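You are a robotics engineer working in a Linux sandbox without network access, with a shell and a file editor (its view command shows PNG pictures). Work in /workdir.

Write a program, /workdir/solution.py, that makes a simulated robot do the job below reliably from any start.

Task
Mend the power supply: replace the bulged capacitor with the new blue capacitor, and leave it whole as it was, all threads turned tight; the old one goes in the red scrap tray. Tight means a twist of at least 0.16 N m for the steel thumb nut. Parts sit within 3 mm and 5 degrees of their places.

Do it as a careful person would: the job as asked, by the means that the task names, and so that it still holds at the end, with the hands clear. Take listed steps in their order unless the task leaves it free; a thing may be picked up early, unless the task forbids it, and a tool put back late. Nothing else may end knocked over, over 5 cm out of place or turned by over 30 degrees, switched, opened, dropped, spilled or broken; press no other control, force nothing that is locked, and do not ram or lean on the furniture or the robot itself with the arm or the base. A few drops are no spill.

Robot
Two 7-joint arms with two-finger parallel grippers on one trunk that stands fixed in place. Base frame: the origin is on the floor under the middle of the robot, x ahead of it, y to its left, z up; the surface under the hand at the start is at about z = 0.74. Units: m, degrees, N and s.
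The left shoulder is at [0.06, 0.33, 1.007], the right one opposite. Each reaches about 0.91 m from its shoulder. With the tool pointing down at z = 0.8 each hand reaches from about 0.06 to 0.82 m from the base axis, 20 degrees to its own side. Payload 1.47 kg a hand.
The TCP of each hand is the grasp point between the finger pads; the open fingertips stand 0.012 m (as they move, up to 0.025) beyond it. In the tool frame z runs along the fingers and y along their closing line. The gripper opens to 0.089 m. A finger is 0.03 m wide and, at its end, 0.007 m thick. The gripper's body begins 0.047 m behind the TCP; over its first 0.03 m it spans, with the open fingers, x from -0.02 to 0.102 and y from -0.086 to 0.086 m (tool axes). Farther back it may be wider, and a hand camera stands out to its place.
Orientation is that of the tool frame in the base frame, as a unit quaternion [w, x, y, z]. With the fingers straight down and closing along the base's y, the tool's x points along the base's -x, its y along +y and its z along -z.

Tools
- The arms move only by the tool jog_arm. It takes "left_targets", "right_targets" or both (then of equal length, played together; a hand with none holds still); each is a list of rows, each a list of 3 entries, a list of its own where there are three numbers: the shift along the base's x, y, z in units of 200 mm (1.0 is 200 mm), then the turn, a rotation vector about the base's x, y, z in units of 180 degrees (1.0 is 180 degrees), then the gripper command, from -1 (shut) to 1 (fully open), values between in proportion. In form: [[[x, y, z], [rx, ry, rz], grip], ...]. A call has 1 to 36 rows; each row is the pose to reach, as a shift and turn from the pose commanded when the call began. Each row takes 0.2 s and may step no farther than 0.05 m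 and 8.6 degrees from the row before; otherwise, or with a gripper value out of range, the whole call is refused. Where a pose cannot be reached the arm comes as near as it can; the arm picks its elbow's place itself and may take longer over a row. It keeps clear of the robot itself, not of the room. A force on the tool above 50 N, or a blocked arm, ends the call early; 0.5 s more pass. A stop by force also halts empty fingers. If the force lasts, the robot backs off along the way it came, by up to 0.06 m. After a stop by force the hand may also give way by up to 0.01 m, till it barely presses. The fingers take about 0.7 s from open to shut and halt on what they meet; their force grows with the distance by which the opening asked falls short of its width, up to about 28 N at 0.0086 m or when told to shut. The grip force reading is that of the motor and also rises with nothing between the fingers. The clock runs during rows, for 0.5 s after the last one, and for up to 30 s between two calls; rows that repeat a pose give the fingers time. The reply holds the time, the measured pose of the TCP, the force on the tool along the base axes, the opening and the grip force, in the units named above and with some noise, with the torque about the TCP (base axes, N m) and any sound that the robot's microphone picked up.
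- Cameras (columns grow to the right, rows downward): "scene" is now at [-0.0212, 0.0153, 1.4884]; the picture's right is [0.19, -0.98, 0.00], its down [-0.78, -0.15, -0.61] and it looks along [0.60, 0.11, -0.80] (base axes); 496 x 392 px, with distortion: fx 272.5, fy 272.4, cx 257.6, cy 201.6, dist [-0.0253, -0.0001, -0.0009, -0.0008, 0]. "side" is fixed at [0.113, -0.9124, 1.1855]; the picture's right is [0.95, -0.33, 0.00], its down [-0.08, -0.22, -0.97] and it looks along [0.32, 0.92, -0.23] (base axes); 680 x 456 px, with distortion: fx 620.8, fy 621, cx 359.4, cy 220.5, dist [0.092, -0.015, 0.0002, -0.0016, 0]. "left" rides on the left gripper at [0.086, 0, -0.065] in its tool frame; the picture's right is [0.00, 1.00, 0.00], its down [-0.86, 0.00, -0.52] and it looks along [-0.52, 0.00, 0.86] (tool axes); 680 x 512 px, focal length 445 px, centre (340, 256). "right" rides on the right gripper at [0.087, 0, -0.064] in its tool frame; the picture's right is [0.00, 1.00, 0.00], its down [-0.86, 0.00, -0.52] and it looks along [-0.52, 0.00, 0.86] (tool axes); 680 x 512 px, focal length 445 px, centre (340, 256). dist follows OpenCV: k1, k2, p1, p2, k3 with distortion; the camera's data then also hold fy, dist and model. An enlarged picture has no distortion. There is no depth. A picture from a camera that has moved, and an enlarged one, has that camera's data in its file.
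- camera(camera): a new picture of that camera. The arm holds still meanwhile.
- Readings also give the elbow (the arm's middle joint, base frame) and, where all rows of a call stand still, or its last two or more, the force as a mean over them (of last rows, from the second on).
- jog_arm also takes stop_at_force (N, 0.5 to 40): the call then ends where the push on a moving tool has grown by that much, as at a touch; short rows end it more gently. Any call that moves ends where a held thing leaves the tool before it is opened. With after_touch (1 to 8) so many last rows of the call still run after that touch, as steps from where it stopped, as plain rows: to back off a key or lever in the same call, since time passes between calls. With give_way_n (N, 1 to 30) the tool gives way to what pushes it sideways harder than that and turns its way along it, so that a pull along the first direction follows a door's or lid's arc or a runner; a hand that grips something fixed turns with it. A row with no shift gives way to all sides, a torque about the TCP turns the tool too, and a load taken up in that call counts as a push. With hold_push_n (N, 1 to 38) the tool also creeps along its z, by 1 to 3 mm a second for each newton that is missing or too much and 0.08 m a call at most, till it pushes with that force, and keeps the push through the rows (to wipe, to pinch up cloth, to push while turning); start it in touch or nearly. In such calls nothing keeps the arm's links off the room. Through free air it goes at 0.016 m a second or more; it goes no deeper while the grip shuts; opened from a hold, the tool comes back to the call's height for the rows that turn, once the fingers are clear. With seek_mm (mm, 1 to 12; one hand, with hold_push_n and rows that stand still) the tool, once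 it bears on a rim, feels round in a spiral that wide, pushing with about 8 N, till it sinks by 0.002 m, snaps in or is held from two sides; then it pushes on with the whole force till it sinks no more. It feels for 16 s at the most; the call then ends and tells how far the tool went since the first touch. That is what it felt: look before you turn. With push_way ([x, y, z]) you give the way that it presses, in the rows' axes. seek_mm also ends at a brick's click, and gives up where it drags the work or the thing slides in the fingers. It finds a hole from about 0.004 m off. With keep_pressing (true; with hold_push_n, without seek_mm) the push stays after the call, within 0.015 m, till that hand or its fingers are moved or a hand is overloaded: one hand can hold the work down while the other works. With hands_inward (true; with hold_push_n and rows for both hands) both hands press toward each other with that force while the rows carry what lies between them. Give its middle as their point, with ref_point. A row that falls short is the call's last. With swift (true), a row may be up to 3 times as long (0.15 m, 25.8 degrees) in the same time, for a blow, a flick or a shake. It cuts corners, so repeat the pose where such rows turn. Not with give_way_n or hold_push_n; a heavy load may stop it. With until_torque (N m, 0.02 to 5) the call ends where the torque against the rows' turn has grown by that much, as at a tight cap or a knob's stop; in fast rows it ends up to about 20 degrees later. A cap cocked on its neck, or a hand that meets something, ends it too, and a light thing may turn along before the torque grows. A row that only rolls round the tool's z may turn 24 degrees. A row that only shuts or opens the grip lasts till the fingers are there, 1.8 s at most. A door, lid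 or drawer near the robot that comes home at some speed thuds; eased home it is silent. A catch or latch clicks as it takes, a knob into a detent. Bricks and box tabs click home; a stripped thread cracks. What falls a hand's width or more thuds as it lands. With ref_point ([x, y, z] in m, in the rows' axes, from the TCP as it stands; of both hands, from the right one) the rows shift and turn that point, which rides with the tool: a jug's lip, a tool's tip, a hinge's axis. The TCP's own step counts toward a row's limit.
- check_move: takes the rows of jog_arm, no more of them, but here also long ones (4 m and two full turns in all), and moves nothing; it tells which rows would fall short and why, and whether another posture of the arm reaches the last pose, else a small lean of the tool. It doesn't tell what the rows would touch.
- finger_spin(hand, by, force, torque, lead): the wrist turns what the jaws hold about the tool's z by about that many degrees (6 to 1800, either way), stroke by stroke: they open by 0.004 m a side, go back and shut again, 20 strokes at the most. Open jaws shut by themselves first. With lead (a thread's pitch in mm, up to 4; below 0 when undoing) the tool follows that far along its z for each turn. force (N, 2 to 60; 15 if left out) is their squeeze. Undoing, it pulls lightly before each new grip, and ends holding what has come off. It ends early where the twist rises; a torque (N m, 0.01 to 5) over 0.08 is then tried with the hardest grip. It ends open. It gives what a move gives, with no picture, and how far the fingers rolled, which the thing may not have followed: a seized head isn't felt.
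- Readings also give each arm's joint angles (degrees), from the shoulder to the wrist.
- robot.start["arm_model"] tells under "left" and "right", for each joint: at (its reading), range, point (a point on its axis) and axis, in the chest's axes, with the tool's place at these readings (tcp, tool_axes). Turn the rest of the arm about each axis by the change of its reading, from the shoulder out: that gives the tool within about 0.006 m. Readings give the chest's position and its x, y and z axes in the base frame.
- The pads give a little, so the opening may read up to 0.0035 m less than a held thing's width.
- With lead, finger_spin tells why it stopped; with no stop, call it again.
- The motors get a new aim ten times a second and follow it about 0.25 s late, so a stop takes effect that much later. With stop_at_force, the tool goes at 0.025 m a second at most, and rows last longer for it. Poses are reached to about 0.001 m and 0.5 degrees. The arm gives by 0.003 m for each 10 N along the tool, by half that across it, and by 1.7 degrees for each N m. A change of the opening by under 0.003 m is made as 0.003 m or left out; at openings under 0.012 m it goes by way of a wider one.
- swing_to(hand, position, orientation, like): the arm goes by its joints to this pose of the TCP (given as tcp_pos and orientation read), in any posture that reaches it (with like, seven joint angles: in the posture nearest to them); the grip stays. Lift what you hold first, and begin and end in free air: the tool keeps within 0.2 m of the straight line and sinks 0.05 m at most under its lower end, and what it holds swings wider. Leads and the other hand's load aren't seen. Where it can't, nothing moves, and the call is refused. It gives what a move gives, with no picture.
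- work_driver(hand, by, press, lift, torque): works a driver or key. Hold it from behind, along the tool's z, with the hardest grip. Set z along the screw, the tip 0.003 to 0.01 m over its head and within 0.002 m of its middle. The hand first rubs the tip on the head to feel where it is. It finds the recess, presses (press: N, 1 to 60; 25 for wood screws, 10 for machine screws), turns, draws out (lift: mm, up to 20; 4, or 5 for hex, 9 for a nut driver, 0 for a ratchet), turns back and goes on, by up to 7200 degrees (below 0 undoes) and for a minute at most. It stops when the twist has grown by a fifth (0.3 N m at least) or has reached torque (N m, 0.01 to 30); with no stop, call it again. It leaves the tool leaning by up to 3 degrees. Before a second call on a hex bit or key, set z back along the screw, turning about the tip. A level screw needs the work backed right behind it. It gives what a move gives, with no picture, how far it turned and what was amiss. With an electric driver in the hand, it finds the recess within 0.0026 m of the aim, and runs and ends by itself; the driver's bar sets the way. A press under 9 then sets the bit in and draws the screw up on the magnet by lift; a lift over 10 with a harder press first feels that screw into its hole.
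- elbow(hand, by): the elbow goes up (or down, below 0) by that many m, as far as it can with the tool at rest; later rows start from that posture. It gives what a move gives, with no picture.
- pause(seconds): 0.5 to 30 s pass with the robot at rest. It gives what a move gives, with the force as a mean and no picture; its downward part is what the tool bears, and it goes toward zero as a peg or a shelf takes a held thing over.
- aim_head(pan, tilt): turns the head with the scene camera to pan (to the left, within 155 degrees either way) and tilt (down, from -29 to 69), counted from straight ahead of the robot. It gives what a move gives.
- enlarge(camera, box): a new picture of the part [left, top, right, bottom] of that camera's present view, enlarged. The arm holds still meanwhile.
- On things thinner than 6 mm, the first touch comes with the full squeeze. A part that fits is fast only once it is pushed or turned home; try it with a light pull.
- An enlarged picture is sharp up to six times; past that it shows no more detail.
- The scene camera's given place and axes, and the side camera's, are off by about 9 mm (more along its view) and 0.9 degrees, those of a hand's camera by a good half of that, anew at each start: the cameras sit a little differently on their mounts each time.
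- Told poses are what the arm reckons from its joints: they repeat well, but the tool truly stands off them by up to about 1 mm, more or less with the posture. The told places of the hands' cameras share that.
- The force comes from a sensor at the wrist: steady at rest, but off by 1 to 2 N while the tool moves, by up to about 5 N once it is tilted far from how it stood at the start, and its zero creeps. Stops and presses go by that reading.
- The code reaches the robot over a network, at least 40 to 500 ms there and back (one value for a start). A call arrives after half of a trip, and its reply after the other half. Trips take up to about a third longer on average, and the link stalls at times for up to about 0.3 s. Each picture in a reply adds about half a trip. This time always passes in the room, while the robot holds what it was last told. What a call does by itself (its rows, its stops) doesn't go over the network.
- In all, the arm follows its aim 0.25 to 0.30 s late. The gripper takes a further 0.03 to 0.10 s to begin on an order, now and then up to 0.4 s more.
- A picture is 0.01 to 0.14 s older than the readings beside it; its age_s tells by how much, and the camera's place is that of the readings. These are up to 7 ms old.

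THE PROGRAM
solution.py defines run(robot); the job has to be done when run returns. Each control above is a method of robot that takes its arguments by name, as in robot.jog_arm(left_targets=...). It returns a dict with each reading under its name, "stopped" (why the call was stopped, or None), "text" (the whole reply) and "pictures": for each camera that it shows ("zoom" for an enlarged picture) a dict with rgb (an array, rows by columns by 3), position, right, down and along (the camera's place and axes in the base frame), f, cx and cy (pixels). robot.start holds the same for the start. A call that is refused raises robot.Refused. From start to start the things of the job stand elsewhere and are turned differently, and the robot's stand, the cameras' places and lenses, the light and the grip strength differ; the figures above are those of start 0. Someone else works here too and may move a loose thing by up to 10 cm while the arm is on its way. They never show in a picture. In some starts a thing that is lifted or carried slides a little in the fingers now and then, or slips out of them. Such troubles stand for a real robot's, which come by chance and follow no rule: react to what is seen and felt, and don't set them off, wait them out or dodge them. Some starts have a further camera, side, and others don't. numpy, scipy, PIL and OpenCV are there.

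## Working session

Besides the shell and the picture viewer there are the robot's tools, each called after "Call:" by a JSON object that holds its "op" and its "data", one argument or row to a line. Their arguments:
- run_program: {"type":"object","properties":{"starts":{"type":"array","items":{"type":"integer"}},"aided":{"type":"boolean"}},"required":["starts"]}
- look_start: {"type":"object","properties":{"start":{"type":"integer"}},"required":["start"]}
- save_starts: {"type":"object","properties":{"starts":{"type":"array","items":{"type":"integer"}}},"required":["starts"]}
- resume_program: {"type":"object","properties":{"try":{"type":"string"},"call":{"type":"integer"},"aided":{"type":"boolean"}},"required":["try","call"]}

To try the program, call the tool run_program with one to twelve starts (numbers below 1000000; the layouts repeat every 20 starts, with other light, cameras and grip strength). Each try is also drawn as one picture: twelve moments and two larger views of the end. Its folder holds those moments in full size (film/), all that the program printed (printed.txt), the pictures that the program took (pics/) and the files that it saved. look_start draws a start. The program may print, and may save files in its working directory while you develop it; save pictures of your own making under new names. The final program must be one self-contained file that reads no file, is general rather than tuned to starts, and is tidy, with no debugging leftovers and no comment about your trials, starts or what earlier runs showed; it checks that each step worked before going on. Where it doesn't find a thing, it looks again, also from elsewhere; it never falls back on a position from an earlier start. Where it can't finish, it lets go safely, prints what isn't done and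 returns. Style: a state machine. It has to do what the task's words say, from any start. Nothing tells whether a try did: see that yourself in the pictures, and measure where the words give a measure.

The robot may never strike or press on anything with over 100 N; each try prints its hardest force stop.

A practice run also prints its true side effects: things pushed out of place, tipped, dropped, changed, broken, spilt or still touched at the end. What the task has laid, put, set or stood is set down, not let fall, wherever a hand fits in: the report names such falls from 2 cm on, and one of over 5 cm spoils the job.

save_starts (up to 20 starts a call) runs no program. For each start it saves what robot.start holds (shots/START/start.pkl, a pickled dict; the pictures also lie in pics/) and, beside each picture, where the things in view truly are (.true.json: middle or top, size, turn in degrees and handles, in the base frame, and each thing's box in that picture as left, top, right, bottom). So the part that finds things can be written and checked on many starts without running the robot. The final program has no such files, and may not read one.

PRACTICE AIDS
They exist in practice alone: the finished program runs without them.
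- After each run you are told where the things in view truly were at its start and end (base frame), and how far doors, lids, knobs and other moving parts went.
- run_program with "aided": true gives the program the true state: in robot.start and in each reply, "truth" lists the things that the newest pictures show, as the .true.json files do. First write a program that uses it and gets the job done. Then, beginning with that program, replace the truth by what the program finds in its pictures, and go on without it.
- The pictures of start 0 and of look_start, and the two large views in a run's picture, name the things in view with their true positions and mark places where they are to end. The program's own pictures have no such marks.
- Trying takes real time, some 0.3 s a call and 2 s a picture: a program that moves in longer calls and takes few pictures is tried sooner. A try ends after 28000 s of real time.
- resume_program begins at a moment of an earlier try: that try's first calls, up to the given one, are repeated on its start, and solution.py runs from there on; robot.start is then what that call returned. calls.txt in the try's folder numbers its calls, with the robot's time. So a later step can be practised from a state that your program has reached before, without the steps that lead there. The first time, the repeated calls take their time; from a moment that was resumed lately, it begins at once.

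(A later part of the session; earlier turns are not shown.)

```bash
cd /workdir; sed -n 1,340p src/60_job.py
```

```text
# ---------------------------------------------------------------- the job

class State(Enum):
    SURVEY = auto()
    CALIBRATE = auto()
    PLAN = auto()
    SEARCH = auto()
    FETCH = auto()
    PARK = auto()
    UNDO_NUT = auto()
    LIFT_OFF = auto()
    FIND_OLD = auto()
    UNPLUG = auto()
    SCRAP_OLD = auto()
    CHECK_TRAY = auto()
    PLUG_IN = auto()
    PUT_ON = auto()
    START_NUT = auto()
    TIGHTEN = auto()
    INSPECT = auto()
    RECOVER = auto()
    GIVE_UP = auto()
    DONE = auto()


class Repair:
    """The state machine. Each state is a method of the same name that returns the next state or raises Trouble."""
    MOST_TROUBLES, MOST_VISITS = 5, 14

    def __init__(self, robot):
        self.link = Link(robot)
        self.arms = [Arm(self.link, side) for side in ("left", "right")]
        self.bench = Bench(self.arms)
        self.part = self.grip = self.hold = self.scene = None
        self.scrapped = False
        self.troubles, self.visits = Counter(), Counter()

    def run(self, state=State.SURVEY):
        while state is not State.DONE:
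            step = state, self.part
            self.visits[step] += 1
            if self.visits[step] > self.MOST_VISITS and state not in (State.PLAN, State.GIVE_UP):
                state = State.GIVE_UP
            try:
                state = getattr(self, state.name.lower())()
            except Trouble as trouble:
                print(f"{state.name.lower()}: {trouble}")
                self.troubles[step] += 1
                state = State.RECOVER if self.troubles[step] < self.MOST_TROUBLES else State.GIVE_UP

    # ---- moving about

    def use(self, arm):
        """Hand the work to an arm; the other one goes out of the way."""
        if arm is not self.arm:
            self.rest()
            self.arm = arm

    def rest(self):
        self.travel(self.arm.rest_pose)
        self.arm.raise_elbow()

    def travel(self, goal, opening=None):
        """Go to a pose in free air, no higher than it takes to clear everything with the hand and its load."""
        arm, start = self.arm, self.arm.aim
        arm.opening = arm.opening if opening is None else opening
        points, clutter = hand_points(max(arm.opening, arm.width)), self.bench.clutter(self.hold and self.part)
        if self.hold:
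            points = np.vstack([points, self.hold.inner(self.part.points)])
        widest, ends = -math.inf, None
        for z in np.arange(min(start.pos[2], goal.pos[2]), BENCH_Z + 0.37, 0.012):
            corners = [pose if z <= pose.pos[2] else arm.drawn_in(pose.at(z)) for pose in (start, goal)]
            gap = clutter.gap(np.array([pose.outer(points) for pose in arm.route(*corners, step=0.015, swing=6)]))
            if gap > widest + 0.002:
                widest, ends = gap, corners
            if gap > 0.013:
                break
        swift = {} if self.hold else {"swift": True}
        arm.follow(line(start, ends[0].pos, 0.03) + arm.route(*ends, swing=16 if swift else 8) + line(ends[1], goal.pos, 0.025), **swift)
        if not arm.pose.near(goal, 0.008, 5):
            raise Trouble(f"the {arm.side} arm fell short of its goal")

    def look_at(self, point, height, afresh=False):
        """Take a hand camera's picture of a point from above; afresh asks for another side than the present one."""
        clutter, views = self.bench.clutter(), []
        for arm, wrist in itertools.product(self.arms, range(-135, 136, 15)):
            yaw = arm.easy_yaw(point) + wrist
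            wanted = Pose(at_height(point, height) + 0.01 * heading(yaw), tool_axes(yaw))
            pose = arm.drawn_in(wanted)
            cost = (min(arm.strain(pose), 9) / 3 + arm.way_to(pose) + 20 * flat_distance(pose.pos, wanted.pos)
                    + 300 * max(0.0, 0.015 - clutter.gap(pose.outer(hand_points(JAW_OPEN))))
                    + 3 * (afresh and abs(wrap(yaw - split_axes(self.arm.pose.axes)[0])) < 80))
            views.append((cost, arm, pose))
        _, arm, pose = min(views, key=lambda view: view[0])
        self.use(arm)
        self.travel(pose, JAW_OPEN)
        return arm.look()

    # ---- seeing

    def sight(self, picture, part, around, radius, swing=180, floor=BENCH_Z):
        """The best sighting of a loose part that rests on a level within radius of a pose."""
        others, sightings = self.bench.clutter(part), []

        def possible(places):
            if floor > BENCH_Z + 0.01:
                return abs(others.floors(places) - floor) < 0.003
            return others.shows(places, picture.eye) if part.shape.size < 0.06 else others.gaps(places - UP * 0.002) > -0.015

        for lying, shape in enumerate([part.shape, part.lying_shape] if part.lying_shape else [part.shape]):
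            guess = part.resting(around.pos, around.yaw, lying, floor)
            anyhow = lying != is_lying(around)
            sightings.append(picture.find(shape, guess, radius + CAP_LENGTH * anyhow, 180 if anyhow else swing,
                                          possible if radius > 0.03 or anyhow else None))
        best = max(sightings, key=lambda sighting: sighting.merit)
        beneath = others.floors(part.box(best.pose)[0].pos) - floor
        if 0.002 < beneath < 0.008 and part is not self.bench.tray:
            ray = picture.eye - best.pose.pos
            return picture.fit(best.shape, best.pose.moved(ray * beneath / ray[2]))
        return best

    def locate(self, picture, part, radius=0.13):
        """Look for a loose part where it was, then on the bench around there. Tells whether it was found."""
        sighting = self.sight(picture, part, part.pose, 0.02, 12, part.floor(part.pose))
        if sighting.merit < 0.66:
            sighting = max(sighting, self.sight(picture, part, part.pose, radius), key=lambda seen: seen.merit)
        if sighting.sure:
            part.pose = stripe_pose(picture, sighting.pose) if sighting.shape is NEW_CAP else sighting.pose
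        return sighting.sure

    def candidates(self, picture, part, around):
        """Where a lost part may be in a picture, on the bench or on top of other things; the likeliest first."""
        sightings = [self.sight(picture, part, around, 0.17)]
        for frame, half in self.bench.clutter(part).above(BENCH_Z + 0.012).boxes:
            if part.shape.size < 0.06 and 0.013 < min(half[:2]) < 0.1 and flat_distance(frame.pos, around.pos) < 0.17:
                sightings.append(self.sight(picture, part, frame, math.hypot(*half[:2]) + 0.02, floor=frame.pos[2] + half[2]))
        return sorted((sighting for sighting in sightings if sighting.sure), key=lambda sighting: -sighting.merit)

    def measure_hold(self):
        """See how the part sits in the fingers."""
        part, picture, tool = self.part, self.arm.look(at_load=True), self.arm.pose
        guess = tool @ self.hold.inverse()
        if part in self.bench.plates:
            hole = min(stud_places(guess, guess.pos[2]), key=lambda place: flat_distance(place, picture.eye))
            mark = picture.find(HOLE, Pose.level(hole), 0.012, free_height=True)
            if not mark.sure:
                raise Trouble(f"the hole of the {part.name} does not show in the fingers")
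            sighting = picture.fit(part.shape, guess.moved(at_height(mark.pose.pos - hole, 0.0)))
        else:
            sighting = picture.find(part.shape, guess, 0.012)
        slid = picture.fit(part.shape, sighting.pose, (14, 8, 5, 3, 2), free_height=True, tilts=[tool.axes[:, 1]])
        if slid.support > sighting.support and not slid.pose.near(sighting.pose, 0.002, 3):
            sighting = slid
        if sighting.support < 0.4:
            raise Trouble(f"the {part.name} does not sit well in the fingers")
        pose = cross_pose(picture, sighting.pose) if part is self.bench.new else sighting.pose
        self.hold = pose.inverse() @ tool

    # ---- taking and leaving

    def close_on(self, pose, grip, by_touch=False):
        """Lower the open jaws round the part from above its pose, and shut them."""
        arm, part = self.arm, self.part
        tool, width = part.tool_pose(pose, grip), part.width(pose, grip)
        growth = (tip_length(width) - tip_length(arm.opening)) * -tool.axes[2, 2] + 0.0005
        self.bench.misses.append(tool)
        met = arm.feel(tool.moved(-UP * (growth + 0.004) * by_touch))
        if met < by_touch or arm.pose.pos[2] > tool.pos[2] + np.clip(0.4 * part.depth, 0.002, 0.009):
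            raise Trouble(f"the fingers did not get down round the {part.name}")
        if met:
            arm.rise(growth)
        arm.squeeze(width)
        self.bench.misses.pop()
        self.take_over(pose, grip)

    def take_over(self, pose, grip):
        """Note that the jaws hold the part, which they have centred."""
        tool = self.arm.pose
        self.grip, self.hold = grip, pose.moved(-tool.axes[:, 1] * tool.inner(pose.pos)[1] * (not is_lying(pose))).inverse() @ tool
        self.arm.load_width = self.part.width(pose, grip)
        self.part.fitted, self.part.spot = False, self.part.spot if self.part.fitted else pose

    def let_go(self):
        """Open the jaws gently and draw the hand back along its fingers."""
        arm = self.arm
        width, self.hold = arm.width, None
        arm.jaws(width + 0.0055)
        arm.jaws(min(width + 0.014, JAW_OPEN))
        back = line(arm.aim, arm.aim.outer([0, 0, -0.032]), 0.011)
        arm.follow(back + line(back[-1], back[-1].pos + UP * (HOVER - 0.032), 0.02))

    def set_down(self, spot):
        """Carry the part to a pose and leave it there once it touches."""
        arm, tool = self.arm, spot @ self.hold
        self.travel(tool.moved(UP * 0.025))
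        if not arm.feel(tool.moved(-UP * 0.008), gentle=0.014) or arm.pose.pos[2] > tool.pos[2] + max(self.part.depth - 0.005, 0.004):
            self.bench.blocked.append(self.part.box(spot))
            raise Trouble(f"the {self.part.name} did not come to rest where it should")
        self.part.pose = spot
        self.let_go()

    def is_fast(self, free, lead_in=()):
        """After the poses of lead_in, pull lightly at what the jaws hold. If it is loose, it ends 10 mm higher."""
        arm = self.arm
        path = [arm.aim, *lead_in]
        arm.follow(path + [path[-1].moved(UP * 0.002)] * 3)
        return free - arm.support > 1.8 or arm.feel(arm.aim.moved(UP * 0.008), force=4)

    def unload(self, free):
        """Rise until the tool bears no more than it did in free air."""
        for _ in range(5):
            if self.arm.support - free < 1:
                break
            self.arm.rise(0.0003 * (self.arm.support - free))

    # ---- states: getting to know the bench

    def survey(self):
        for self.arm in self.arms:
            self.arm.opening = JAW_OPEN
            self.arm.follow(self.arm.route(self.arm.aim, self.arm.rest_pose, swing=16), swift=True)
            self.arm.raise_elbow()
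        bench, cover = self.bench, self.bench.plates[0]
        for pan in (None, 0, 35, -35):
            if pan is not None:
                self.link.call("aim_head", pan=pan, tilt=50)
            self.scene = Picture(self.link.call("camera", camera="scene")["pictures"]["scene"])
            sighting = self.scene.find(COVER, cover.home.moved([0.5, 0, 0]), 0.4, 180, reaches=(4, 2, 1.5))
            if sighting.sure:
                break
        else:
            raise Trouble("the supply does not show")
        facing_away = sighting.pose.axes[:, 1] @ sighting.pose.pos < 0
        bench.supply = Pose.level(at_height(sighting.pose.pos, 0.0), sighting.pose.yaw + 180 * facing_away)
        bench.front = bench_edge(self.scene, bench.supply, -bench.supply.axes[:, 1], (-0.1, 0.4))
        bench.left = bench_edge(self.scene, bench.supply, -bench.supply.axes[:, 0], (-0.15, 0.2))
        middle = bench.supply @ Pose.level([0.05, -0.08, BENCH_Z])
        pixels = self.scene.project(middle.outer(oblong(0.5, 0.44))).clip(0, np.array(self.scene.rgb.shape[1::-1]) - 1)
        box = [int(value) for value in (*pixels.min(axis=0), *pixels.max(axis=0))]
        close = Picture(self.link.call("enlarge", camera="scene", box=box)["pictures"]["zoom"])
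        for part in (bench.tray, bench.block, bench.new):
            sighting = self.sight(close, part, middle, 0.3)
            part.pose = sighting.pose if sighting.sure else None
        return State.CALIBRATE

    def calibrate(self):
        bench = self.bench
        for arm in self.arms[::-1]:
            if arm.supply:
                continue
            self.use(arm)
            near, far = sorted(stud_places(bench.supply, NUT_TOP_Z), key=lambda place: flat_distance(place, arm.shoulder))
            along = min((bench.supply.yaw, bench.supply.yaw + 180), key=lambda yaw: abs(wrap(yaw - arm.easy_yaw(near))))
            self.travel(arm.drawn_in(Pose((near + far) / 2 + UP * 0.115 - 0.025 * heading(along), tool_axes(along))), JAW_OPEN)
            pictures = [arm.look()]
            cover = pictures[0].find(COVER, bench.supply @ bench.plates[0].home, 0.06, 8, reaches=(24, 12, 6, 4), free_height=True)
            if cover.merit < 0.3:
                raise Trouble(f"the cover does not show to the {arm.side} hand")
            rough = cover.pose.at(0.0)
            near = min(stud_places(rough, NUT_TOP_Z), key=lambda place: flat_distance(place, near))
            order = 1 if arm.wrist_angle(arm.pose) < 0 else -1
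            for wrist, offset in ((-120, (0, 0, 0.035)), (-60, (0.06, 0.025, 0.04)), (0, (0, 0, 0.035)),
                                  (60, (0.06, -0.025, 0.04)), (120, (0, 0, 0.035))):
                axes = tool_axes(arm.easy_yaw(near) + order * wrist)
                self.travel(arm.drawn_in(Pose(near - axes @ offset, axes)))
                pictures.append(arm.look())
            arm.mount, arm.supply = adjust_mount(pictures, rough)
            for part in (bench.tray, bench.block, bench.new):
                part.pose = part.pose and arm.supply @ bench.supply.inverse() @ part.pose
            bench.supply = arm.supply
        for part in (*bench.nuts, *bench.plates, bench.new):
            bench.assign(part)
        bench.book_spots()
        return State.PLAN

    def plan(self):
        """Choose the next part and what to do with it."""
        bench = self.bench
        if bench.supply is None:
            return State.SURVEY
        if bench.new.arm is None:
            return State.CALIBRATE
        if bench.tray.pose is None:
            steps = [(bench.tray, True, State.SEARCH)]
        elif not bench.new.fitted:
            steps = [(bench.new, bench.new.pose is None or is_lying(bench.new.pose), State.FETCH),
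                     *((nut, nut.fitted, State.UNDO_NUT) for nut in bench.nuts),
                     *((plate, plate.fitted, State.LIFT_OFF) for plate in bench.plates),
                     (bench.old, bench.old.fitted, State.FIND_OLD),
                     (bench.old, not self.scrapped, State.FETCH),
                     (bench.new, True, State.FETCH)]
        else:
            steps = [*((plate, not plate.fitted, State.FETCH) for plate in bench.plates[::-1]),
                     *(step for nut in bench.nuts[::-1]
                       for step in ((nut, not nut.fitted, State.FETCH), (nut, nut.twist < SURELY_TIGHT, State.TIGHTEN))),
                     (bench.old, not self.scrapped, State.FETCH),
                     (None, True, State.INSPECT)]
        self.part, _, state = next(step for step in steps if step[1])
        return state

    def search(self):
        """Look for a lost part: on the studs if it was lost there, then from above in widening circles."""
        part, bench = self.part, self.bench
        last = part.pose or bench.supply @ Pose.level([0.05, -0.12, BENCH_Z])
        if part in bench.nuts + bench.plates and flat_distance(last.pos, bench.home(part).pos) < 0.02:
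            part.fitted = (self.nut_on_stud() if part.shape is NUT else self.plate_on_studs()) is not None
            if part.fitted:
                return State.PLAN
        part.pose, refuted = None, []
        rings = [last.pos + radius * heading(angle) for radius, step in ((0.17, 60), (0.34, 40)) for angle in range(0, 360, step)]
        rings = [place for place in rings if bench.inland(place) > -0.02 and bench.supply.inner(place)[1] < 0.18 and place[0] > 0.25]
        for index, place in enumerate([last.pos, last.pos, *rings]):
            picture = self.look_at(place, BENCH_Z + 0.24, afresh=index == 1)
            for sighting in self.candidates(picture, part, Pose.level(place, last.yaw))[:2]:
                pose, floor = sighting.pose, part.floor(sighting.pose)
                if sighting.merit < 0.75 and not any(pose.near(other, 0.01, 180) for other in refuted):
                    closer = self.look_at(pose.pos, max(pose.pos[2] + 0.08, BENCH_Z + 0.17))
                    sighting = self.sight(closer, part, pose, 0.012, 8, floor)
                    refuted += [] if sighting.sure else [pose]
                if not any(pose.near(other, 0.01, 180) for other in refuted):
                    part.pose = sighting.pose
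                    return State.PLAN
        part.pose = last if part is not bench.tray else None
        raise Trouble(f"the {part.name} is nowhere to be seen")

    # ---- states: handling loose parts

    def fetch(self):
        """Take a part from the bench, with the grip for its next step if there is room and reach for that."""
        part, bench = self.part, self.bench
        if part.pose is None:
            return State.SEARCH
        useful = None
        for looks in range(5):
            clutter = bench.clutter(part)
            useful = bench.best_grip(part, part.pose, bench.useful_grips(part, part.pose), clutter, 0.0 if useful else 0.004)
            choice = useful or bench.best_grip(part, part.pose, bench.any_grips(part, part.pose), clutter, -0.006)
```

```bash
cd /workdir; sed -n 341,700p src/60_job.py; cat dev/debug.py; cat dev/build.sh
```

```text
            if choice is None:
                if part is bench.old and bench.in_tray(part):
                    return State.CHECK_TRAY
                if not self.locate(self.look_at(part.pose.pos, BENCH_Z + 0.2, afresh=True), part):
                    return State.SEARCH
                raise Trouble(f"no hand can get at the {part.name}")
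            arm, grip = choice
            hover = part.tool_pose(part.pose, grip).moved(UP * HOVER)
            opening = part.width(part.pose, grip) + 2 * grip.play
            if looks and arm is self.arm and arm.pose.near(hover, 0.015, 12) and opening == arm.opening:
                break
            self.use(arm)
            self.travel(hover, opening)
            picture = arm.look()
            if not self.locate(picture, part):
                return State.SEARCH
            for other in (bench.tray, bench.block):
                if other.pose and flat_distance(other.pose.pos, part.pose.pos) < 0.13:
                    sighting = self.sight(picture, other, other.pose, 0.015, 6)
                    other.pose = sighting.pose if sighting.merit > 0.7 else other.pose
        else:
            raise Trouble(f"the {part.name} does not keep its place")
        self.close_on(part.pose, grip, by_touch=is_lying(part.pose) or part.height < 0.01)
        arm.rise(0.03, 0.01)
        if part is bench.old:
            return State.SCRAP_OLD
        if not useful or is_lying(part.pose) or not (part is bench.new or bench.new.fitted):
            return State.PARK
        return State.PLUG_IN if part is bench.new else State.START_NUT if part.shape is NUT else State.PUT_ON

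    def park(self):
        """Set the held part down on the bench; a capacitor held aslant is stood on its plug."""
        part = self.part
        lying = is_lying(self.arm.pose @ self.hold.inverse()) and self.grip.pitch < 45
        spot = self.bench.parking_spot(part, self.arm, self.hold, lying)
        if spot is None:
            raise Trouble(f"there is no room for the {part.name}")
        part.spot = None
        self.set_down(spot)
        return State.PLAN

    # ---- states: taking the supply apart

    def nut_on_stud(self):
        """Hover over the nut's stud; tells where the nut's top is if it shows there, else None."""
        nut, arm = self.part, self.part.arm
        self.use(arm)
        home = self.bench.home(nut)
        for end in (0, 0.6):
            self.travel(self.nut_tool(home.pos, end).moved(UP * 0.035), 2 * NUT_RADIUS + 0.012)
            picture = arm.look()
            sighting = picture.find(NUT, home, 0.012, free_height=True)
            if sighting.sure and flat_distance(sighting.pose.pos, home.pos) < 0.003:
                down = sighting.pose.pos[2] < NUT_TOP_Z + 0.0015
                return picture.fit(NUT, home).pose.pos if down else at_height(home.pos, sighting.pose.pos[2])
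        return None

    def missing(self):
        """Note that the part is not in its place in the supply."""
        self.part.fitted, self.part.pose, self.part.twist = False, self.bench.home(self.part), 0.0
        return State.SEARCH

    def nut_tool(self, top, end):
        """The tool's pose on a nut at one end of a stroke (1: counter-clockwise, -1: clockwise) or in its middle."""
        nut = self.part
        return nut.tool_pose(Pose.level(top, nut.arm.easy_yaw(top) + end * self.bench.sweep(nut)), Grip(0, nut.pitch))

    def wind_to(self, top, end):
        """Open the jaws round the nut and go to an end of the stroke."""
        arm, goal = self.arm, self.nut_tool(top, end)
        arm.opening, arm.load_width, aim = 2 * NUT_RADIUS + 0.012, None, arm.aim
        angle = arm.wrist_angle(goal) - arm.wrist_angle(aim)
        angle += wrap(split_axes(goal.axes)[0] - split_axes(aim.axes)[0] - angle)
        above = aim.pos[2] > goal.pos[2] + 0.005
        arm.follow([aim] + screw(goal.at(aim.pos[2]) if above else goal, top, -angle, 20, lead=0)[::-1], swift=True)
        if above and arm.feel(goal):
            raise Trouble(f"the fingers did not get down round the {self.part.name}")

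    def stroke(self, top, way):
        """The poses of a whole stroke with shut jaws (way 1: undoing, -1: tightening)."""
        self.arm.opening, self.arm.load_width = 0.0, 2 * NUT_RADIUS
        return screw(self.arm.aim, top, way * 2 * self.bench.sweep(self.part), 8.3 if self.part.pitch else 20)

    def undo_nut(self):
        nut, arm, top = self.part, self.part.arm, self.nut_on_stud()
        if top is None:
            return self.missing()
        lead = THREAD_PITCH * self.bench.sweep(nut) / 180
        nut.twist = 0.0
        for _ in range(math.ceil(12 * THREAD_PITCH / lead)):
            self.wind_to(top, -1)
            fast = self.is_fast(arm.support, self.stroke(top, 1)[1:])
            top = at_height(top, min(top[2] + lead, STUD_TIP_Z + NUT_HEIGHT - 0.002))
            if not fast:
                rise = arm.pose.pos[2] - self.nut_tool(top, 1).pos[2]
                self.take_over(Pose.level(top + UP * rise, split_axes(arm.pose.axes)[0]), Grip(0, nut.pitch))
                return State.PARK
        raise Trouble(f"the {nut.name} does not come off")

    def plate_on_studs(self):
        """Hover over the plate's place in the supply; tells its pose if it lies flat there, else None."""
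        plate = self.part
        self.use(plate.arm)
        home, grip = self.bench.home(plate), self.bench.home_grip(plate)
        self.travel(plate.tool_pose(home, grip).moved(UP * HOVER), plate.width(home, grip) + 2 * grip.play)
        sighting = self.arm.look().find(plate.shape, home, 0.008, 3, free_height=True)
        return sighting.pose.at(home.pos[2]) if sighting.sure and sighting.pose.near(home, 0.0035, 1.5) else None

    def lift_off(self):
        plate, pose = self.part, self.plate_on_studs()
        if pose is None:
            return self.missing()
        self.close_on(pose, self.bench.home_grip(plate))
        self.arm.rise(STUD_TIP_Z + 0.008 - pose.pos[2] + plate.height, 0.004 + plate.height / 15)
        return State.PARK

    def look_at_sockets(self, arm):
        self.use(arm)
        middle = arm.supply.at(CAP_TOP_Z)
        along = min((middle.yaw, middle.yaw + 180), key=lambda yaw: abs(wrap(yaw - arm.easy_yaw(middle.pos))))
        self.travel(arm.drawn_in(Pose(middle.pos + UP * 0.075 + 0.005 * heading(along), tool_axes(along))), JAW_OPEN)
        return arm.look()

    def find_old(self):
        bench, old = self.bench, self.bench.old
        picture = self.look_at_sockets(bench.plates[-1].arm)
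        rim = circle(CAP_RADIUS - 0.0015, -0.001)
        brownness = [picture.share(BROWN, self.arm.supply @ socket, rim) - picture.share(BLUE, self.arm.supply @ socket, rim)
                     for socket in bench.sockets]
        if np.diff(sorted(brownness))[-1] < 0.3:
            raise Trouble("no capacitor stands out as the bulged one")
        old.home = bench.new.home = bench.sockets[int(np.argmax(brownness))]
        for cap in (old, bench.new):
            bench.assign(cap)
        return State.UNPLUG

    def unplug(self):
        cap = self.part
        self.use(cap.arm)
        home, grip = self.bench.home(cap), self.bench.home_grip(cap)
        self.travel(cap.tool_pose(home, grip).moved(UP * 0.05), 2 * (CAP_RADIUS + grip.play))
        self.close_on(home, grip)
        self.arm.rise(0.025, 0.002)
        return State.SCRAP_OLD if cap is self.bench.old else State.PARK

    def scrap_old(self):
        bench, arm, old, tray = self.bench, self.arm, self.bench.old, self.bench.tray
        lying = is_lying(arm.pose @ self.hold.inverse())
        for looks in range(4):
            spots = [old.resting(tray.pose.pos, yaw, lying, TRAY_FLOOR_Z) for yaw in range(0, 360, 10)]
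            spots = [spot.moved(at_height(spot.axes[:, 2], 0) * CAP_LENGTH / 2) for spot in spots]
            clutter = bench.clutter(old, tray)
            costs = [arm.strain(spot @ self.hold, HOVER) + arm.way_to(spot @ self.hold)
                     + 200 * max(0.0, 0.014 - bench.hand_gap(clutter, spot @ self.hold, arm.width + 0.014)) for spot in spots]
            if min(costs) == math.inf:
                return State.PARK
            spot = spots[int(np.argmin(costs))]
            hover = (spot @ self.hold).moved(UP * 0.08)
            if looks and flat_distance(arm.pose.pos, hover.pos) < 0.02:
                break
            self.travel(arm.drawn_in(hover))
            if not self.locate(arm.look(), tray):
                tray.pose = None
                return State.PARK
        self.set_down(spot)
        return State.CHECK_TRAY

    def check_tray(self):
        """See whether the old capacitor is in the tray."""
        old, tray = self.bench.old, self.bench.tray
        picture = self.look_at(tray.pose.pos, BENCH_Z + 0.18)
        if not self.locate(picture, tray):
            tray.pose = None
            return State.PLAN
        old.pose = old.resting(tray.pose.pos, floor=TRAY_FLOOR_Z) if self.scrapped else old.pose
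        self.scrapped = self.locate(picture, old) and self.bench.in_tray(old)
        return State.PLAN

    # ---- states: putting it together

    def line_up(self, home, rise, gap):
        """Hover by rise over the part's place, see how it sits in the fingers, and line it up by gap over its place."""
        self.travel((home @ self.hold).moved(UP * rise))
        self.measure_hold()
        seat = home @ self.hold
        if self.arm.feel(seat.moved(UP * gap), gentle=0.002):
            raise Trouble(f"the {self.part.name} met something on its way in")
        return seat

    def plug_in(self):
        cap, arm = self.part, self.arm
        seat = self.line_up(self.bench.home(cap), 0.062, PLUG_LENGTH + 0.003)
        free = arm.support
        arm.feel(seat, gentle=0.02)
        if arm.pose.pos[2] > seat.pos[2] + PLUG_LENGTH - 0.0015:
            arm.press(10, seek_mm=4)
        for push in (20, 27, 34):
            arm.press(push, rows=10)
            self.unload(free)
            if arm.pose.pos[2] < seat.pos[2] + 0.002 and self.is_fast(free):
                break
        else:
            raise Trouble("the new capacitor does not click home")
        cap.fitted = True
        self.let_go()
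        picture = self.look_at_sockets(arm)
        home = self.bench.home(cap)
        sighting = picture.find(NEW_CAP, home, 0.006)
        if not sighting.sure or not stripe_pose(picture, sighting.pose).near(home, 0.0025, 3.5):
            print("the new capacitor does not stand true in its socket")
            return State.UNPLUG
        return State.PLAN

    def put_on(self):
        plate, arm = self.part, self.arm
        home = self.bench.home(plate)
        tips = STUD_TIP_Z - home.pos[2] + (0.003 if plate.shape is COVER else plate.height)
        seat = self.line_up(home, STUD_TIP_Z + 0.012 - home.pos[2] + plate.height, tips + 0.003)
        for miss in [np.zeros(3), *(0.001 * heading(home.yaw + angle) for angle in (0, 180, 90, 270, 45, 225, 135, 315))]:
            arm.feel(seat.moved(miss - UP * 0.004), gentle=0.04)
            if arm.pose.pos[2] < seat.pos[2] + 0.005:
                break
            arm.rise(seat.pos[2] + tips + 0.003 - arm.aim.pos[2])
        else:
            raise Trouble(f"the {plate.name} does not go over the studs")
        plate.fitted = True
        self.let_go()
        return State.PLAN if self.plate_on_studs() else self.missing()

    def start_nut(self):
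        """Set the nut on its stud and turn it until the thread has caught."""
        nut, arm = self.part, self.arm
        top = at_height(self.bench.home(nut).pos, STUD_TIP_Z + NUT_HEIGHT)
        on_tip = Pose.level(top, arm.easy_yaw(top) + self.bench.sweep(nut) - self.grip.yaw)
        for _ in range(3):
            seat = self.line_up(on_tip, 0.014, 0.003)
            free = arm.support
            arm.feel(seat.moved(-UP * 0.008), gentle=0.012)
            if arm.pose.pos[2] > seat.pos[2] - 0.001:
                arm.press(4, seek_mm=3)
            arm.follow(self.stroke(top, -1), hold_push_n=3, push_way=(-UP).tolist())
            self.unload(free)
            if self.is_fast(free):
                nut.fitted, nut.pose = True, arm.pose @ self.hold.inverse()
                self.hold = None
                return State.TIGHTEN
        raise Trouble(f"the thread of the {nut.name} does not catch")

    def tighten(self):
        nut, arm = self.part, self.part.arm
        top = nut.pose.pos if arm is self.arm and arm.loaded else self.nut_on_stud()
        if top is None:
            return self.missing()
        top = at_height(self.bench.home(nut).pos, top[2])
        lead = THREAD_PITCH * self.bench.sweep(nut) / 180
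        firm_strokes = 0
        for _ in range(math.ceil(12 * THREAD_PITCH / lead)):
            self.wind_to(top, 1)
            slack = self.twist_about(top)
            if arm.follow(self.stroke(top, -1), until_torque=0.1):
                firm_strokes += 1
                for _ in range(16):
                    arm.follow(screw(arm.aim, top, -3.5, 3.5)[1:] * 3)
                    nut.twist = max(nut.twist, self.twist_about(top) - slack)
                    if nut.twist > WELL_TIGHT or arm.wrist_angle(arm.pose) < -self.bench.sweep(nut) - 8:
                        break
            top = at_height(top, max(top[2] - lead, NUT_TOP_Z))
            if nut.twist > WELL_TIGHT or firm_strokes == 3 and nut.twist > SURELY_TIGHT or firm_strokes == 5:
                break
        self.let_go()
        if nut.twist < SURELY_TIGHT:
            raise Trouble(f"the {nut.name} does not get tight")
        top = self.nut_on_stud()
        if top is None:
            return self.missing()
        if top[2] > NUT_TOP_Z + 0.0025:
            print(f"the {nut.name} binds before it is down")
            return State.UNDO_NUT
        return State.PLAN

    def twist_about(self, axis):
        """The counter-clockwise torque on the tool about the vertical through a point."""
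        arm = self.arm
        return float((arm.reading("wrist_torque") + np.cross(arm.pose.pos - axis, arm.reading("force")))[2])

    # ---- states: the end, and trouble

    def inspect(self):
        self.check_tray()
        if not self.scrapped or self.bench.tray.pose is None:
            return State.PLAN
        self.travel(self.arm.rest_pose, JAW_OPEN)
        print("The supply is mended: " + ", ".join(f"{nut.name} {nut.twist:.2f} N m" for nut in self.bench.nuts))
        return State.DONE

    def recover(self):
        """Get the hand free: a part that it still holds goes back on the bench."""
        arm, part = self.arm, self.part
        if self.hold and arm.loaded and not arm.feel(arm.aim.moved(UP * 0.02), force=8):
            return State.PARK
        if self.hold:
            pose = arm.pose @ self.hold.inverse()
            part.pose = part.resting(pose.pos, pose.yaw)
            self.let_go()
            return State.SEARCH
        arm.jaws(min(max(arm.opening, arm.width + 0.012), JAW_OPEN))
        if arm.pose.pos[2] < BENCH_Z + 0.18:
            arm.rise(0.04)
        return State.PLAN

    def give_up(self):
        bench = self.bench
        try:
            if self.hold and self.arm.loaded:
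                self.arm.feel(self.arm.aim.at(BENCH_Z))
                self.let_go()
            self.hold = None
            self.arm.jaws(JAW_OPEN)
            if bench.supply:
                self.travel(self.arm.rest_pose)
        except Trouble as trouble:
            print(f"could not clear the hands: {trouble}")
        undone = [f"the {part.name} is not in its place" for part in (bench.new, *bench.plates, *bench.nuts) if not part.fitted]
        undone += [f"the {nut.name} is not known to be tight" for nut in bench.nuts if nut.twist < TIGHT]
        undone += [] if self.scrapped else ["the bulged capacitor is not in the scrap tray"]
        print("Not done: " + "; ".join(undone or ["the last check"]))
        return State.DONE


def run(robot):
    Repair(robot).run()


# ================= dev only
import pickle, os, traceback, time as _time
np.set_printoptions(precision=4, suppress=True, linewidth=170)
_N=[0]; _P=[0]; _LOG=[]
def _dump(name,obj):
    if not os.environ.get('REPLAY'):
        with open(name,'ab') as f: pickle.dump(obj,f)
def log(*a):
    line=' '.join(str(x) for x in a)
    if os.environ.get('REPLAY'): _print(line)
    else:
        with open('log.txt','a') as f: f.write(line+'\n')
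import builtins
_print=builtins.print
def print(*a):
    log('PRINT',*a)
    if not os.environ.get('REPLAY'): _print(_N[0],*a)
_call0=Link.call
def _call(self,name,**kw):
    r=_call0(self,name,**kw); _N[0]+=1
    rec={k:v for k,v in r.items() if k!='pictures'}
    rec['pictures']={c:dict(p,rgb=None) for c,p in r.get('pictures',{}).items()}
    for p in r.get('pictures',{}).values(): p['n']=_N[0]
    _dump('rec.pkl',(name,kw,rec))
    if name=='jog_arm':
        h='left' if 'left_targets' in kw else 'right'; rows=kw[h+'_targets']; T=Pose(np.array(r[h+'_tcp_pos']),Rotation.from_quat(np.roll(r[h+'_orientation'],-1)).as_matrix()); y,l=split_axes(T.axes)
        log(f"  {_N[0]} t={r['t']:.1f} {h[0]} n={len(rows)} d={(np.array(rows[-1][0])*200).round(1)} r={np.linalg.norm(rows[-1][1])*180:.1f} {({k:v for k,v in kw.items() if 'targets' not in k and k!='push_way'}) or ''} p={T.pos} y={y:.1f} l={l[:2].round(1)} F={r[h+'_force']} Tz={r[h+'_wrist_torque'][2]} w={r[h+'_gripper_width']} g={r[h+'_gripper_force']} J7={r[h+'_joint angles'][6]:.0f} J4={r[h+'_joint angles'][3]:.0f}", ('STOP '+r['stopped'][:110]) if r.get('stopped') else '', *[l for l in r['text'].split('\n') if l.startswith('heard') or 'short' in l])
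    else: log(f"  {_N[0]} {name} {kw}")
    return r
Link.call=_call
_NAMES={id(v):k for k,v in list(globals().items()) if isinstance(v,Shape)}
_find0=Picture.find
def _find(self,shape,pose,radius,*a,**k):
    t=_time.process_time(); s=_find0(self,shape,pose,radius,*a,**k)
    _dump('fits.pkl',(self.data.get('n'),_NAMES[id(shape)],self.eye,self.axes,s.pose.pos,s.pose.axes,s.merit,s.seen))
    log(f"     fit {_NAMES[id(shape)]} pic{self.data.get('n')} r={radius:.2f} {s.pose.pos} d={((s.pose.pos-pose.pos)*1000).round(1)} yaw={s.pose.yaw:.2f} sup={s.support:.2f} seen={s.seen:.2f} tint={s.tint:.2f} {'OK' if s.sure else 'no'} {_time.process_time()-t:.1f}s")
    return s
Picture.find=_find
def _wrap(name):
    f=getattr(Repair,name)
    def g(self,*a,**k):
        if name!='plan': log(f"== {name} {self.part.name if self.part else ''} (call {_N[0]}, t={self.link.readings['t']:.0f})")
        if name=='plan' and not os.environ.get('REPLAY'):
            os.makedirs('snap',exist_ok=True); robot,scene=self.link.robot,self.scene; rd=self.link.readings; self.link.robot=self.scene=self.link.readings=None
            try: pickle.dump(_freeze(self),open(f'snap/{_N[0]}.pkl','wb'))
            finally: self.link.robot,self.scene,self.link.readings=robot,scene,rd
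        return f(self,*a,**k)
    setattr(Repair,name,g)
def _freeze(J):
    B=J.bench; P=lambda p:p and (p.pos,p.axes)
    return dict(arm=J.arms.index(J.arm),scrapped=J.scrapped,supply=P(B.supply),front=B.front,left=B.left,
        arms=[(a.opening,a.mount,P(a.supply)) for a in J.arms],
        parts=[(P(p.home),P(p.pose),P(p.spot),p.fitted,p.arm and J.arms.index(p.arm),p.pitch,p.twist) for p in B.parts])
def _thaw(J,d):
    B=J.bench; P=lambda p:p and Pose(*p)
    J.arm=J.arms[d['arm']]; J.scrapped=d['scrapped']; B.supply=P(d['supply']); B.front=d['front']; B.left=d['left']
    for a,(o,m,s) in zip(J.arms,d['arms']): a.opening,a.mount,a.supply=o,m,P(s)
    for p,(h,po,sp,f,a,pi,tw) in zip(B.parts,d['parts']): p.home,p.pose,p.spot,p.fitted,p.arm,p.pitch,p.twist=P(h),P(po),P(sp),f,(None if a is None else J.arms[a]),pi,tw
for _s in State:
    if _s is not State.DONE: _wrap(_s.name.lower())
_RESUME=None
def run(robot):
    if 'arm_model' in robot.start: _dump('start.pkl',{k:v for k,v in robot.start.items() if k!='pictures'})
    try:
        if _RESUME:
            import base64
            d,model,n=pickle.loads(base64.b64decode(_RESUME)); robot.start.setdefault('arm_model',model); _N[0]=n
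            J=Repair(robot); _thaw(J,d); J.run(State.PLAN)
        else: Repair(robot).run()
    except Exception:
        print(traceback.format_exc()[-900:])
#!/bin/bash
# build.sh [final | dev | resume RUN CALL]
cd /workdir
cat src/[0-9]*.py > solution.py
[ "$1" = final ] && exit 0
cat dev/debug.py >> solution.py
[ -n "$EXTRA" ] && cat $EXTRA >> solution.py
if [ "$1" = resume ]; then python3 - "$2" "$3" >> solution.py <<'PY'
import sys,pickle,base64
d=pickle.load(open(f'/workdir/runs/{sys.argv[1]}/snap/{sys.argv[2]}.pkl','rb')); m=pickle.load(open('/workdir/shots/0/start.pkl','rb'))['arm_model']
print('_RESUME=%r'%base64.b64encode(pickle.dumps((d,m,int(sys.argv[2])))))
PY
fi
python3 -m py_compile solution.py
```

```bash
cd /workdir; dev/build.sh dev && cd dev && cat t4.py && cat off.py && time python3 t4.py 2>&1 | tail -40
```

```text
# offline planning on all layouts from truth
from off import *
from rect import truth
class R: pass
def world(s):
    r=R(); r.start=pickle.load(open(f'/workdir/shots/{s}/start.pkl','rb')); L=Link(r); arms=[Arm(L,'left'),Arm(L,'right')]
    B=Bench(arms); T=truth(s); c=T['green capacitor cover']
    B.supply=Pose.level(at_height(c['centre'],0),c['yaw']); B.front,B.left=0.303,0.233
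    for a in arms: a.supply=B.supply
    B.tray.pose=B.tray.resting(T['red scrap tray']['centre'],T['red scrap tray']['yaw'])
    b=T.get('small plywood block') or {2:{'centre':[0.777,-0.131,0],'yaw':-59},12:{'centre':B.supply.outer([.205,.005,0]),'yaw':-45}}[s]
    B.block.pose=B.block.resting(b['centre'],b['yaw'])
    k=T['blue capacitor']; B.new.pose=B.new.resting(np.array(k['centre'])-0.027*heading(k['yaw']),k['yaw']-90,True)
    return B
def plot(B,hands,text):
    im=np.full((330,430,3),90,np.uint8)
    def px(P): q=B.supply.inner(P); return np.int32(np.stack([(q[...,0]+.27)*550,(.24-q[...,1])*550],-1))
    cv2.rectangle(im,tuple(px(B.supply.outer([-B.left,-B.front,0])).tolist()),(430,0),(200,200,190),-1)
    for f,h in B.clutter().boxes:
        P=f.outer(lattice((-1,1),(-1,1),(-1,1))*h); cv2.polylines(im,[cv2.convexHull(px(P))],True,(0,0,0),1)
    for pts,col in hands:
        for p in px(pts): cv2.circle(im,tuple(p.tolist()),1,col,-1)
    cv2.putText(im,text,(2,12),0,0.42,(255,255,0),1); return im
if __name__=='__main__':
  ims=[]
  for s in ([int(a) for a in sys.argv[1:]] or range(20)):
    B=world(s); t0=time.time(); hands=[]; txt=f'{s}:'
    for p in B.nuts+B.plates+[B.new]: B.assign(p)
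    txt+=' '.join(f'{p.arm.side[0]}{p.pitch or ""}' for p in B.nuts+B.plates+[B.new])
    cap=B.new; log=''; B.book_spots(); log+=f' book {time.time()-t0:.1f}s'
    for it in range(3):
        if not is_lying(cap.pose): break
        g=B.best_grip(cap,cap.pose,B.useful_grips(cap,cap.pose),B.clutter(cap)); ly=g is None
        if ly: g=B.best_grip(cap,cap.pose,B.any_grips(cap,cap.pose),B.clutter(cap),-0.01)
        if g is None: log+=' NOGRIP'; break
        tool=cap.tool_pose(cap.pose,g[1]); op=cap.width(cap.pose,g[1])+2*g[1].play; hold=cap.pose.inverse()@tool
        log+=f' [{g[0].side} {g[1].yaw} {g[1].pitch} {g[1].slide} {g[1].play} gap {B.hand_gap(B.clutter(cap),tool,op)*1000:.0f}]'
        hands.append((tool.outer(hand_points(op))[:-12],(255,0,0)))
        spot=B.parking_spot(cap,g[0],hold,ly)
        if spot is None: log+=' NOSPOT'; break
        cap.pose=spot; hands.append(((spot@hold).outer(hand_points(op))[:-12],(0,0,255)))
    for p in B.nuts+B.plates:
        grip=min(B.home_grips(p),key=lambda o:o[0])[1]; home=B.home(p); hold=home.inverse()@p.tool_pose(home,grip); p.fitted=False
        spot=B.parking_spot(p,p.arm,hold,False); log+='' if p.spot in(None,spot) else ' rebooked'; p.spot=None
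        if spot is None: log+=' NOSPOT '+p.name; continue
        p.pose=spot; hands.append(((spot@hold).outer(hand_points(p.width(spot,grip)+.014))[:66],(0,130,0)))
    g=B.best_grip(cap,cap.pose,B.useful_grips(cap,cap.pose),B.clutter(cap))
    print(txt,log,'capgrip',g and g[1].yaw,round(time.time()-t0,1),flush=True)
    ims.append(plot(B,hands,txt))
  sheet(ims,4)
# offline helpers
import sys,glob,json,pickle,os,time
import numpy as np, cv2
_src=''.join(open(f).read() for f in sorted(glob.glob('/workdir/src/[0-9]*.py')))
exec(compile(_src,'sol','exec'),globals())
np.set_printoptions(precision=4,suppress=True,linewidth=170)
def recs(run):
    R=[]
    with open(f'{run}/rec.pkl','rb') as f:
        while True:
            try: R.append(pickle.load(f))
            except EOFError: break
    return R
def pics(run):
    "list of (call number, camera, data, reply)"
    out=[]; last=None
    files=[f for f in sorted(glob.glob(f'{run}/pics/*.png')) if not os.path.basename(f).startswith('000')]
    for i,(n,kw,r) in enumerate(recs(run)):
        if 'left_tcp_pos' in r: last=r
        for c,p in r['pictures'].items():
            f=files[len(out):len(out)+1]; assert not f or f[0].endswith(c+'.png')
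            if f:
                p=dict(p); p['rgb']=cv2.imread(f[0])[...,::-1]; out.append((i+1,c,p,dict(last,truth=r.get('truth'))))
    return out
def toolpose(r,side): return Pose(np.array(r[side+'_tcp_pos']),Rotation.from_quat(np.roll(r[side+'_orientation'],-1)).as_matrix())
def mkpic(c,p,r,mount=np.zeros(6)):
    if c in('left','right'):
        T=toolpose(r,c); w=r[c+'_gripper_width']
        return Picture(p,mount,[T.outer(finger_points(w,s)) for s in(1,-1)])
    return Picture(p,mount)
def draw(pic,items,crop=None,scale=1,text=''):
    im=np.ascontiguousarray(pic.data['rgb']).copy()
    im=(im*(0.6+0.4*pic.clear[...,None])).astype(np.uint8)
    o=np.zeros(2)
    if crop is not None:
        c=pic.project(crop[0]); h=crop[1]; o=np.round(c-h)
        im=cv2.warpAffine(im,np.float32([[1,0,-o[0]],[0,1,-o[1]]]),(2*h,2*h))
    im=cv2.resize(im,None,fx=scale,fy=scale,interpolation=cv2.INTER_CUBIC)
    for sh,pose in items:
        pts,_=sh.edges(pose,pic.eye,0.002)
        for u,v in (pic.project(pose.outer(pts))-o+0.5)*scale-0.5:
            if abs(u)<5000 and abs(v)<5000: cv2.circle(im,(int(u*16),int(v*16)),12,(255,0,255),-1,cv2.LINE_AA,4)
    cv2.putText(im,text,(2,12),0,0.42,(0,0,0),3); cv2.putText(im,text,(2,12),0,0.42,(255,255,0),1)
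    return im
def sheet(ims,cols,out='/workdir/dev/v.png'):
    h=max(i.shape[0] for i in ims); w=max(i.shape[1] for i in ims); rows=(len(ims)+cols-1)//cols
    S=np.zeros((rows*h,cols*w,3),np.uint8)
    for k,i in enumerate(ims): S[k//cols*h:k//cols*h+i.shape[0],k%cols*w:k%cols*w+i.shape[1]]=i
    cv2.imwrite(out,S[...,::-1])
def tr(r,key): return [x for x in (r.get('truth') or []) if key in x['name'] and 'centre' in x]
def mounts(run):
    f=sorted(glob.glob(f'{run}/snap/*.pkl'),key=lambda s:int(os.path.basename(s)[:-4]))
    d=pickle.load(open(f[-1],'rb')); return {'left':d['arms'][0][1],'right':d['arms'][1][1]},d
def offset(run):
    return int([l for l in open(f'{run}/log.txt') if l.startswith('  ') and l.split()[0].isdigit()][0].split()[0])-1
def cpics(run):
    M,_=mounts(run); o=offset(run)
    return {n+o:(mkpic(c,p,r,M.get(c,np.zeros(6))),r,c) for n,c,p,r in pics(run)}
0:l l l l l l  book 7.2s [right -90 45 0.0 0.007 gap 25] capgrip -90 9.1
1:l r l l l l  book 6.0s [right -90 45 0.0 0.007 gap 6] capgrip 90 9.7
2:l r14 l l l l  book 6.7s [right 90 20 -0.007 0.0035 gap 11] [left -90 45 0.0 0.007 gap 11] capgrip -90 9.4
3:l r l l l l  book 5.6s [right -90 45 0.0 0.007 gap 11] capgrip -66 8.8
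4:l r r r r r  book 9.3s [right -90 0 0 0.007 gap 14] [right -90 45 0.0 0.007 gap 33] capgrip 90 12.1
5:l r l l l l  book 5.6s [right -90 45 0.0 0.007 gap 21] capgrip -90 7.4
6:l l l l l l  book 6.4s [right -90 45 0.0 0.007 gap 44] capgrip -90 10.4
7:l r l l l l  book 6.0s [right -90 45 0.0 0.007 gap 44] capgrip -90 8.5
8:l r l l l l  book 5.6s [right -90 45 0.0 0.007 gap 14] capgrip -90 8.2
9:l r r r r r  book 9.3s [right 0 20 0 0.007 gap 2] [right -90 45 0.0 0.007 gap 27] capgrip 90 12.3
10:l r l l l l  book 6.5s [right 0 0 0 0.007 gap 15] [left -90 45 0.0 0.007 gap 18] capgrip 90 9.7
11:l r l l l l  book 6.4s [right 90 20 0 0.007 gap 16] [left -90 45 0.0 0.007 gap 10] capgrip -90 9.4
12:l r14 l l l l  book 3.4s [right -90 45 0.0 0.007 gap 44] capgrip 78 5.3
13:l r l l l l  book 6.4s [right 180 0 0.007 0.007 gap 17] [right -90 45 0.0 0.007 gap 8] capgrip -90 9.3
14:l l l l l l  book 7.2s [right 0 0 0 0.007 gap 14] [right -90 45 0.0 0.007 gap 37] capgrip -90 10.1
15:l r l l l l  book 4.9s [right -90 45 0.0 0.007 gap 8] capgrip -90 7.4
16:l r l l l l  book 5.5s [right 180 0 0.007 0.007 gap 13] [right -90 45 0.0 0.007 gap 8] capgrip 90 8.2
17:l l l l l l  book 7.7s [right -90 45 0.0 0.007 gap 34] capgrip -90 10.5
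18:l r l l l l  book 5.8s [right -90 0 0 0.007 gap 39] [right -90 45 0.0 0.007 gap 29] capgrip -66 9.3
19:l r l l l l  book 6.5s [right -90 45 0.0 0.007 gap 19] capgrip -90 8.8
real	3m5.212s
user	3m1.148s
sys	0m2.156s
```

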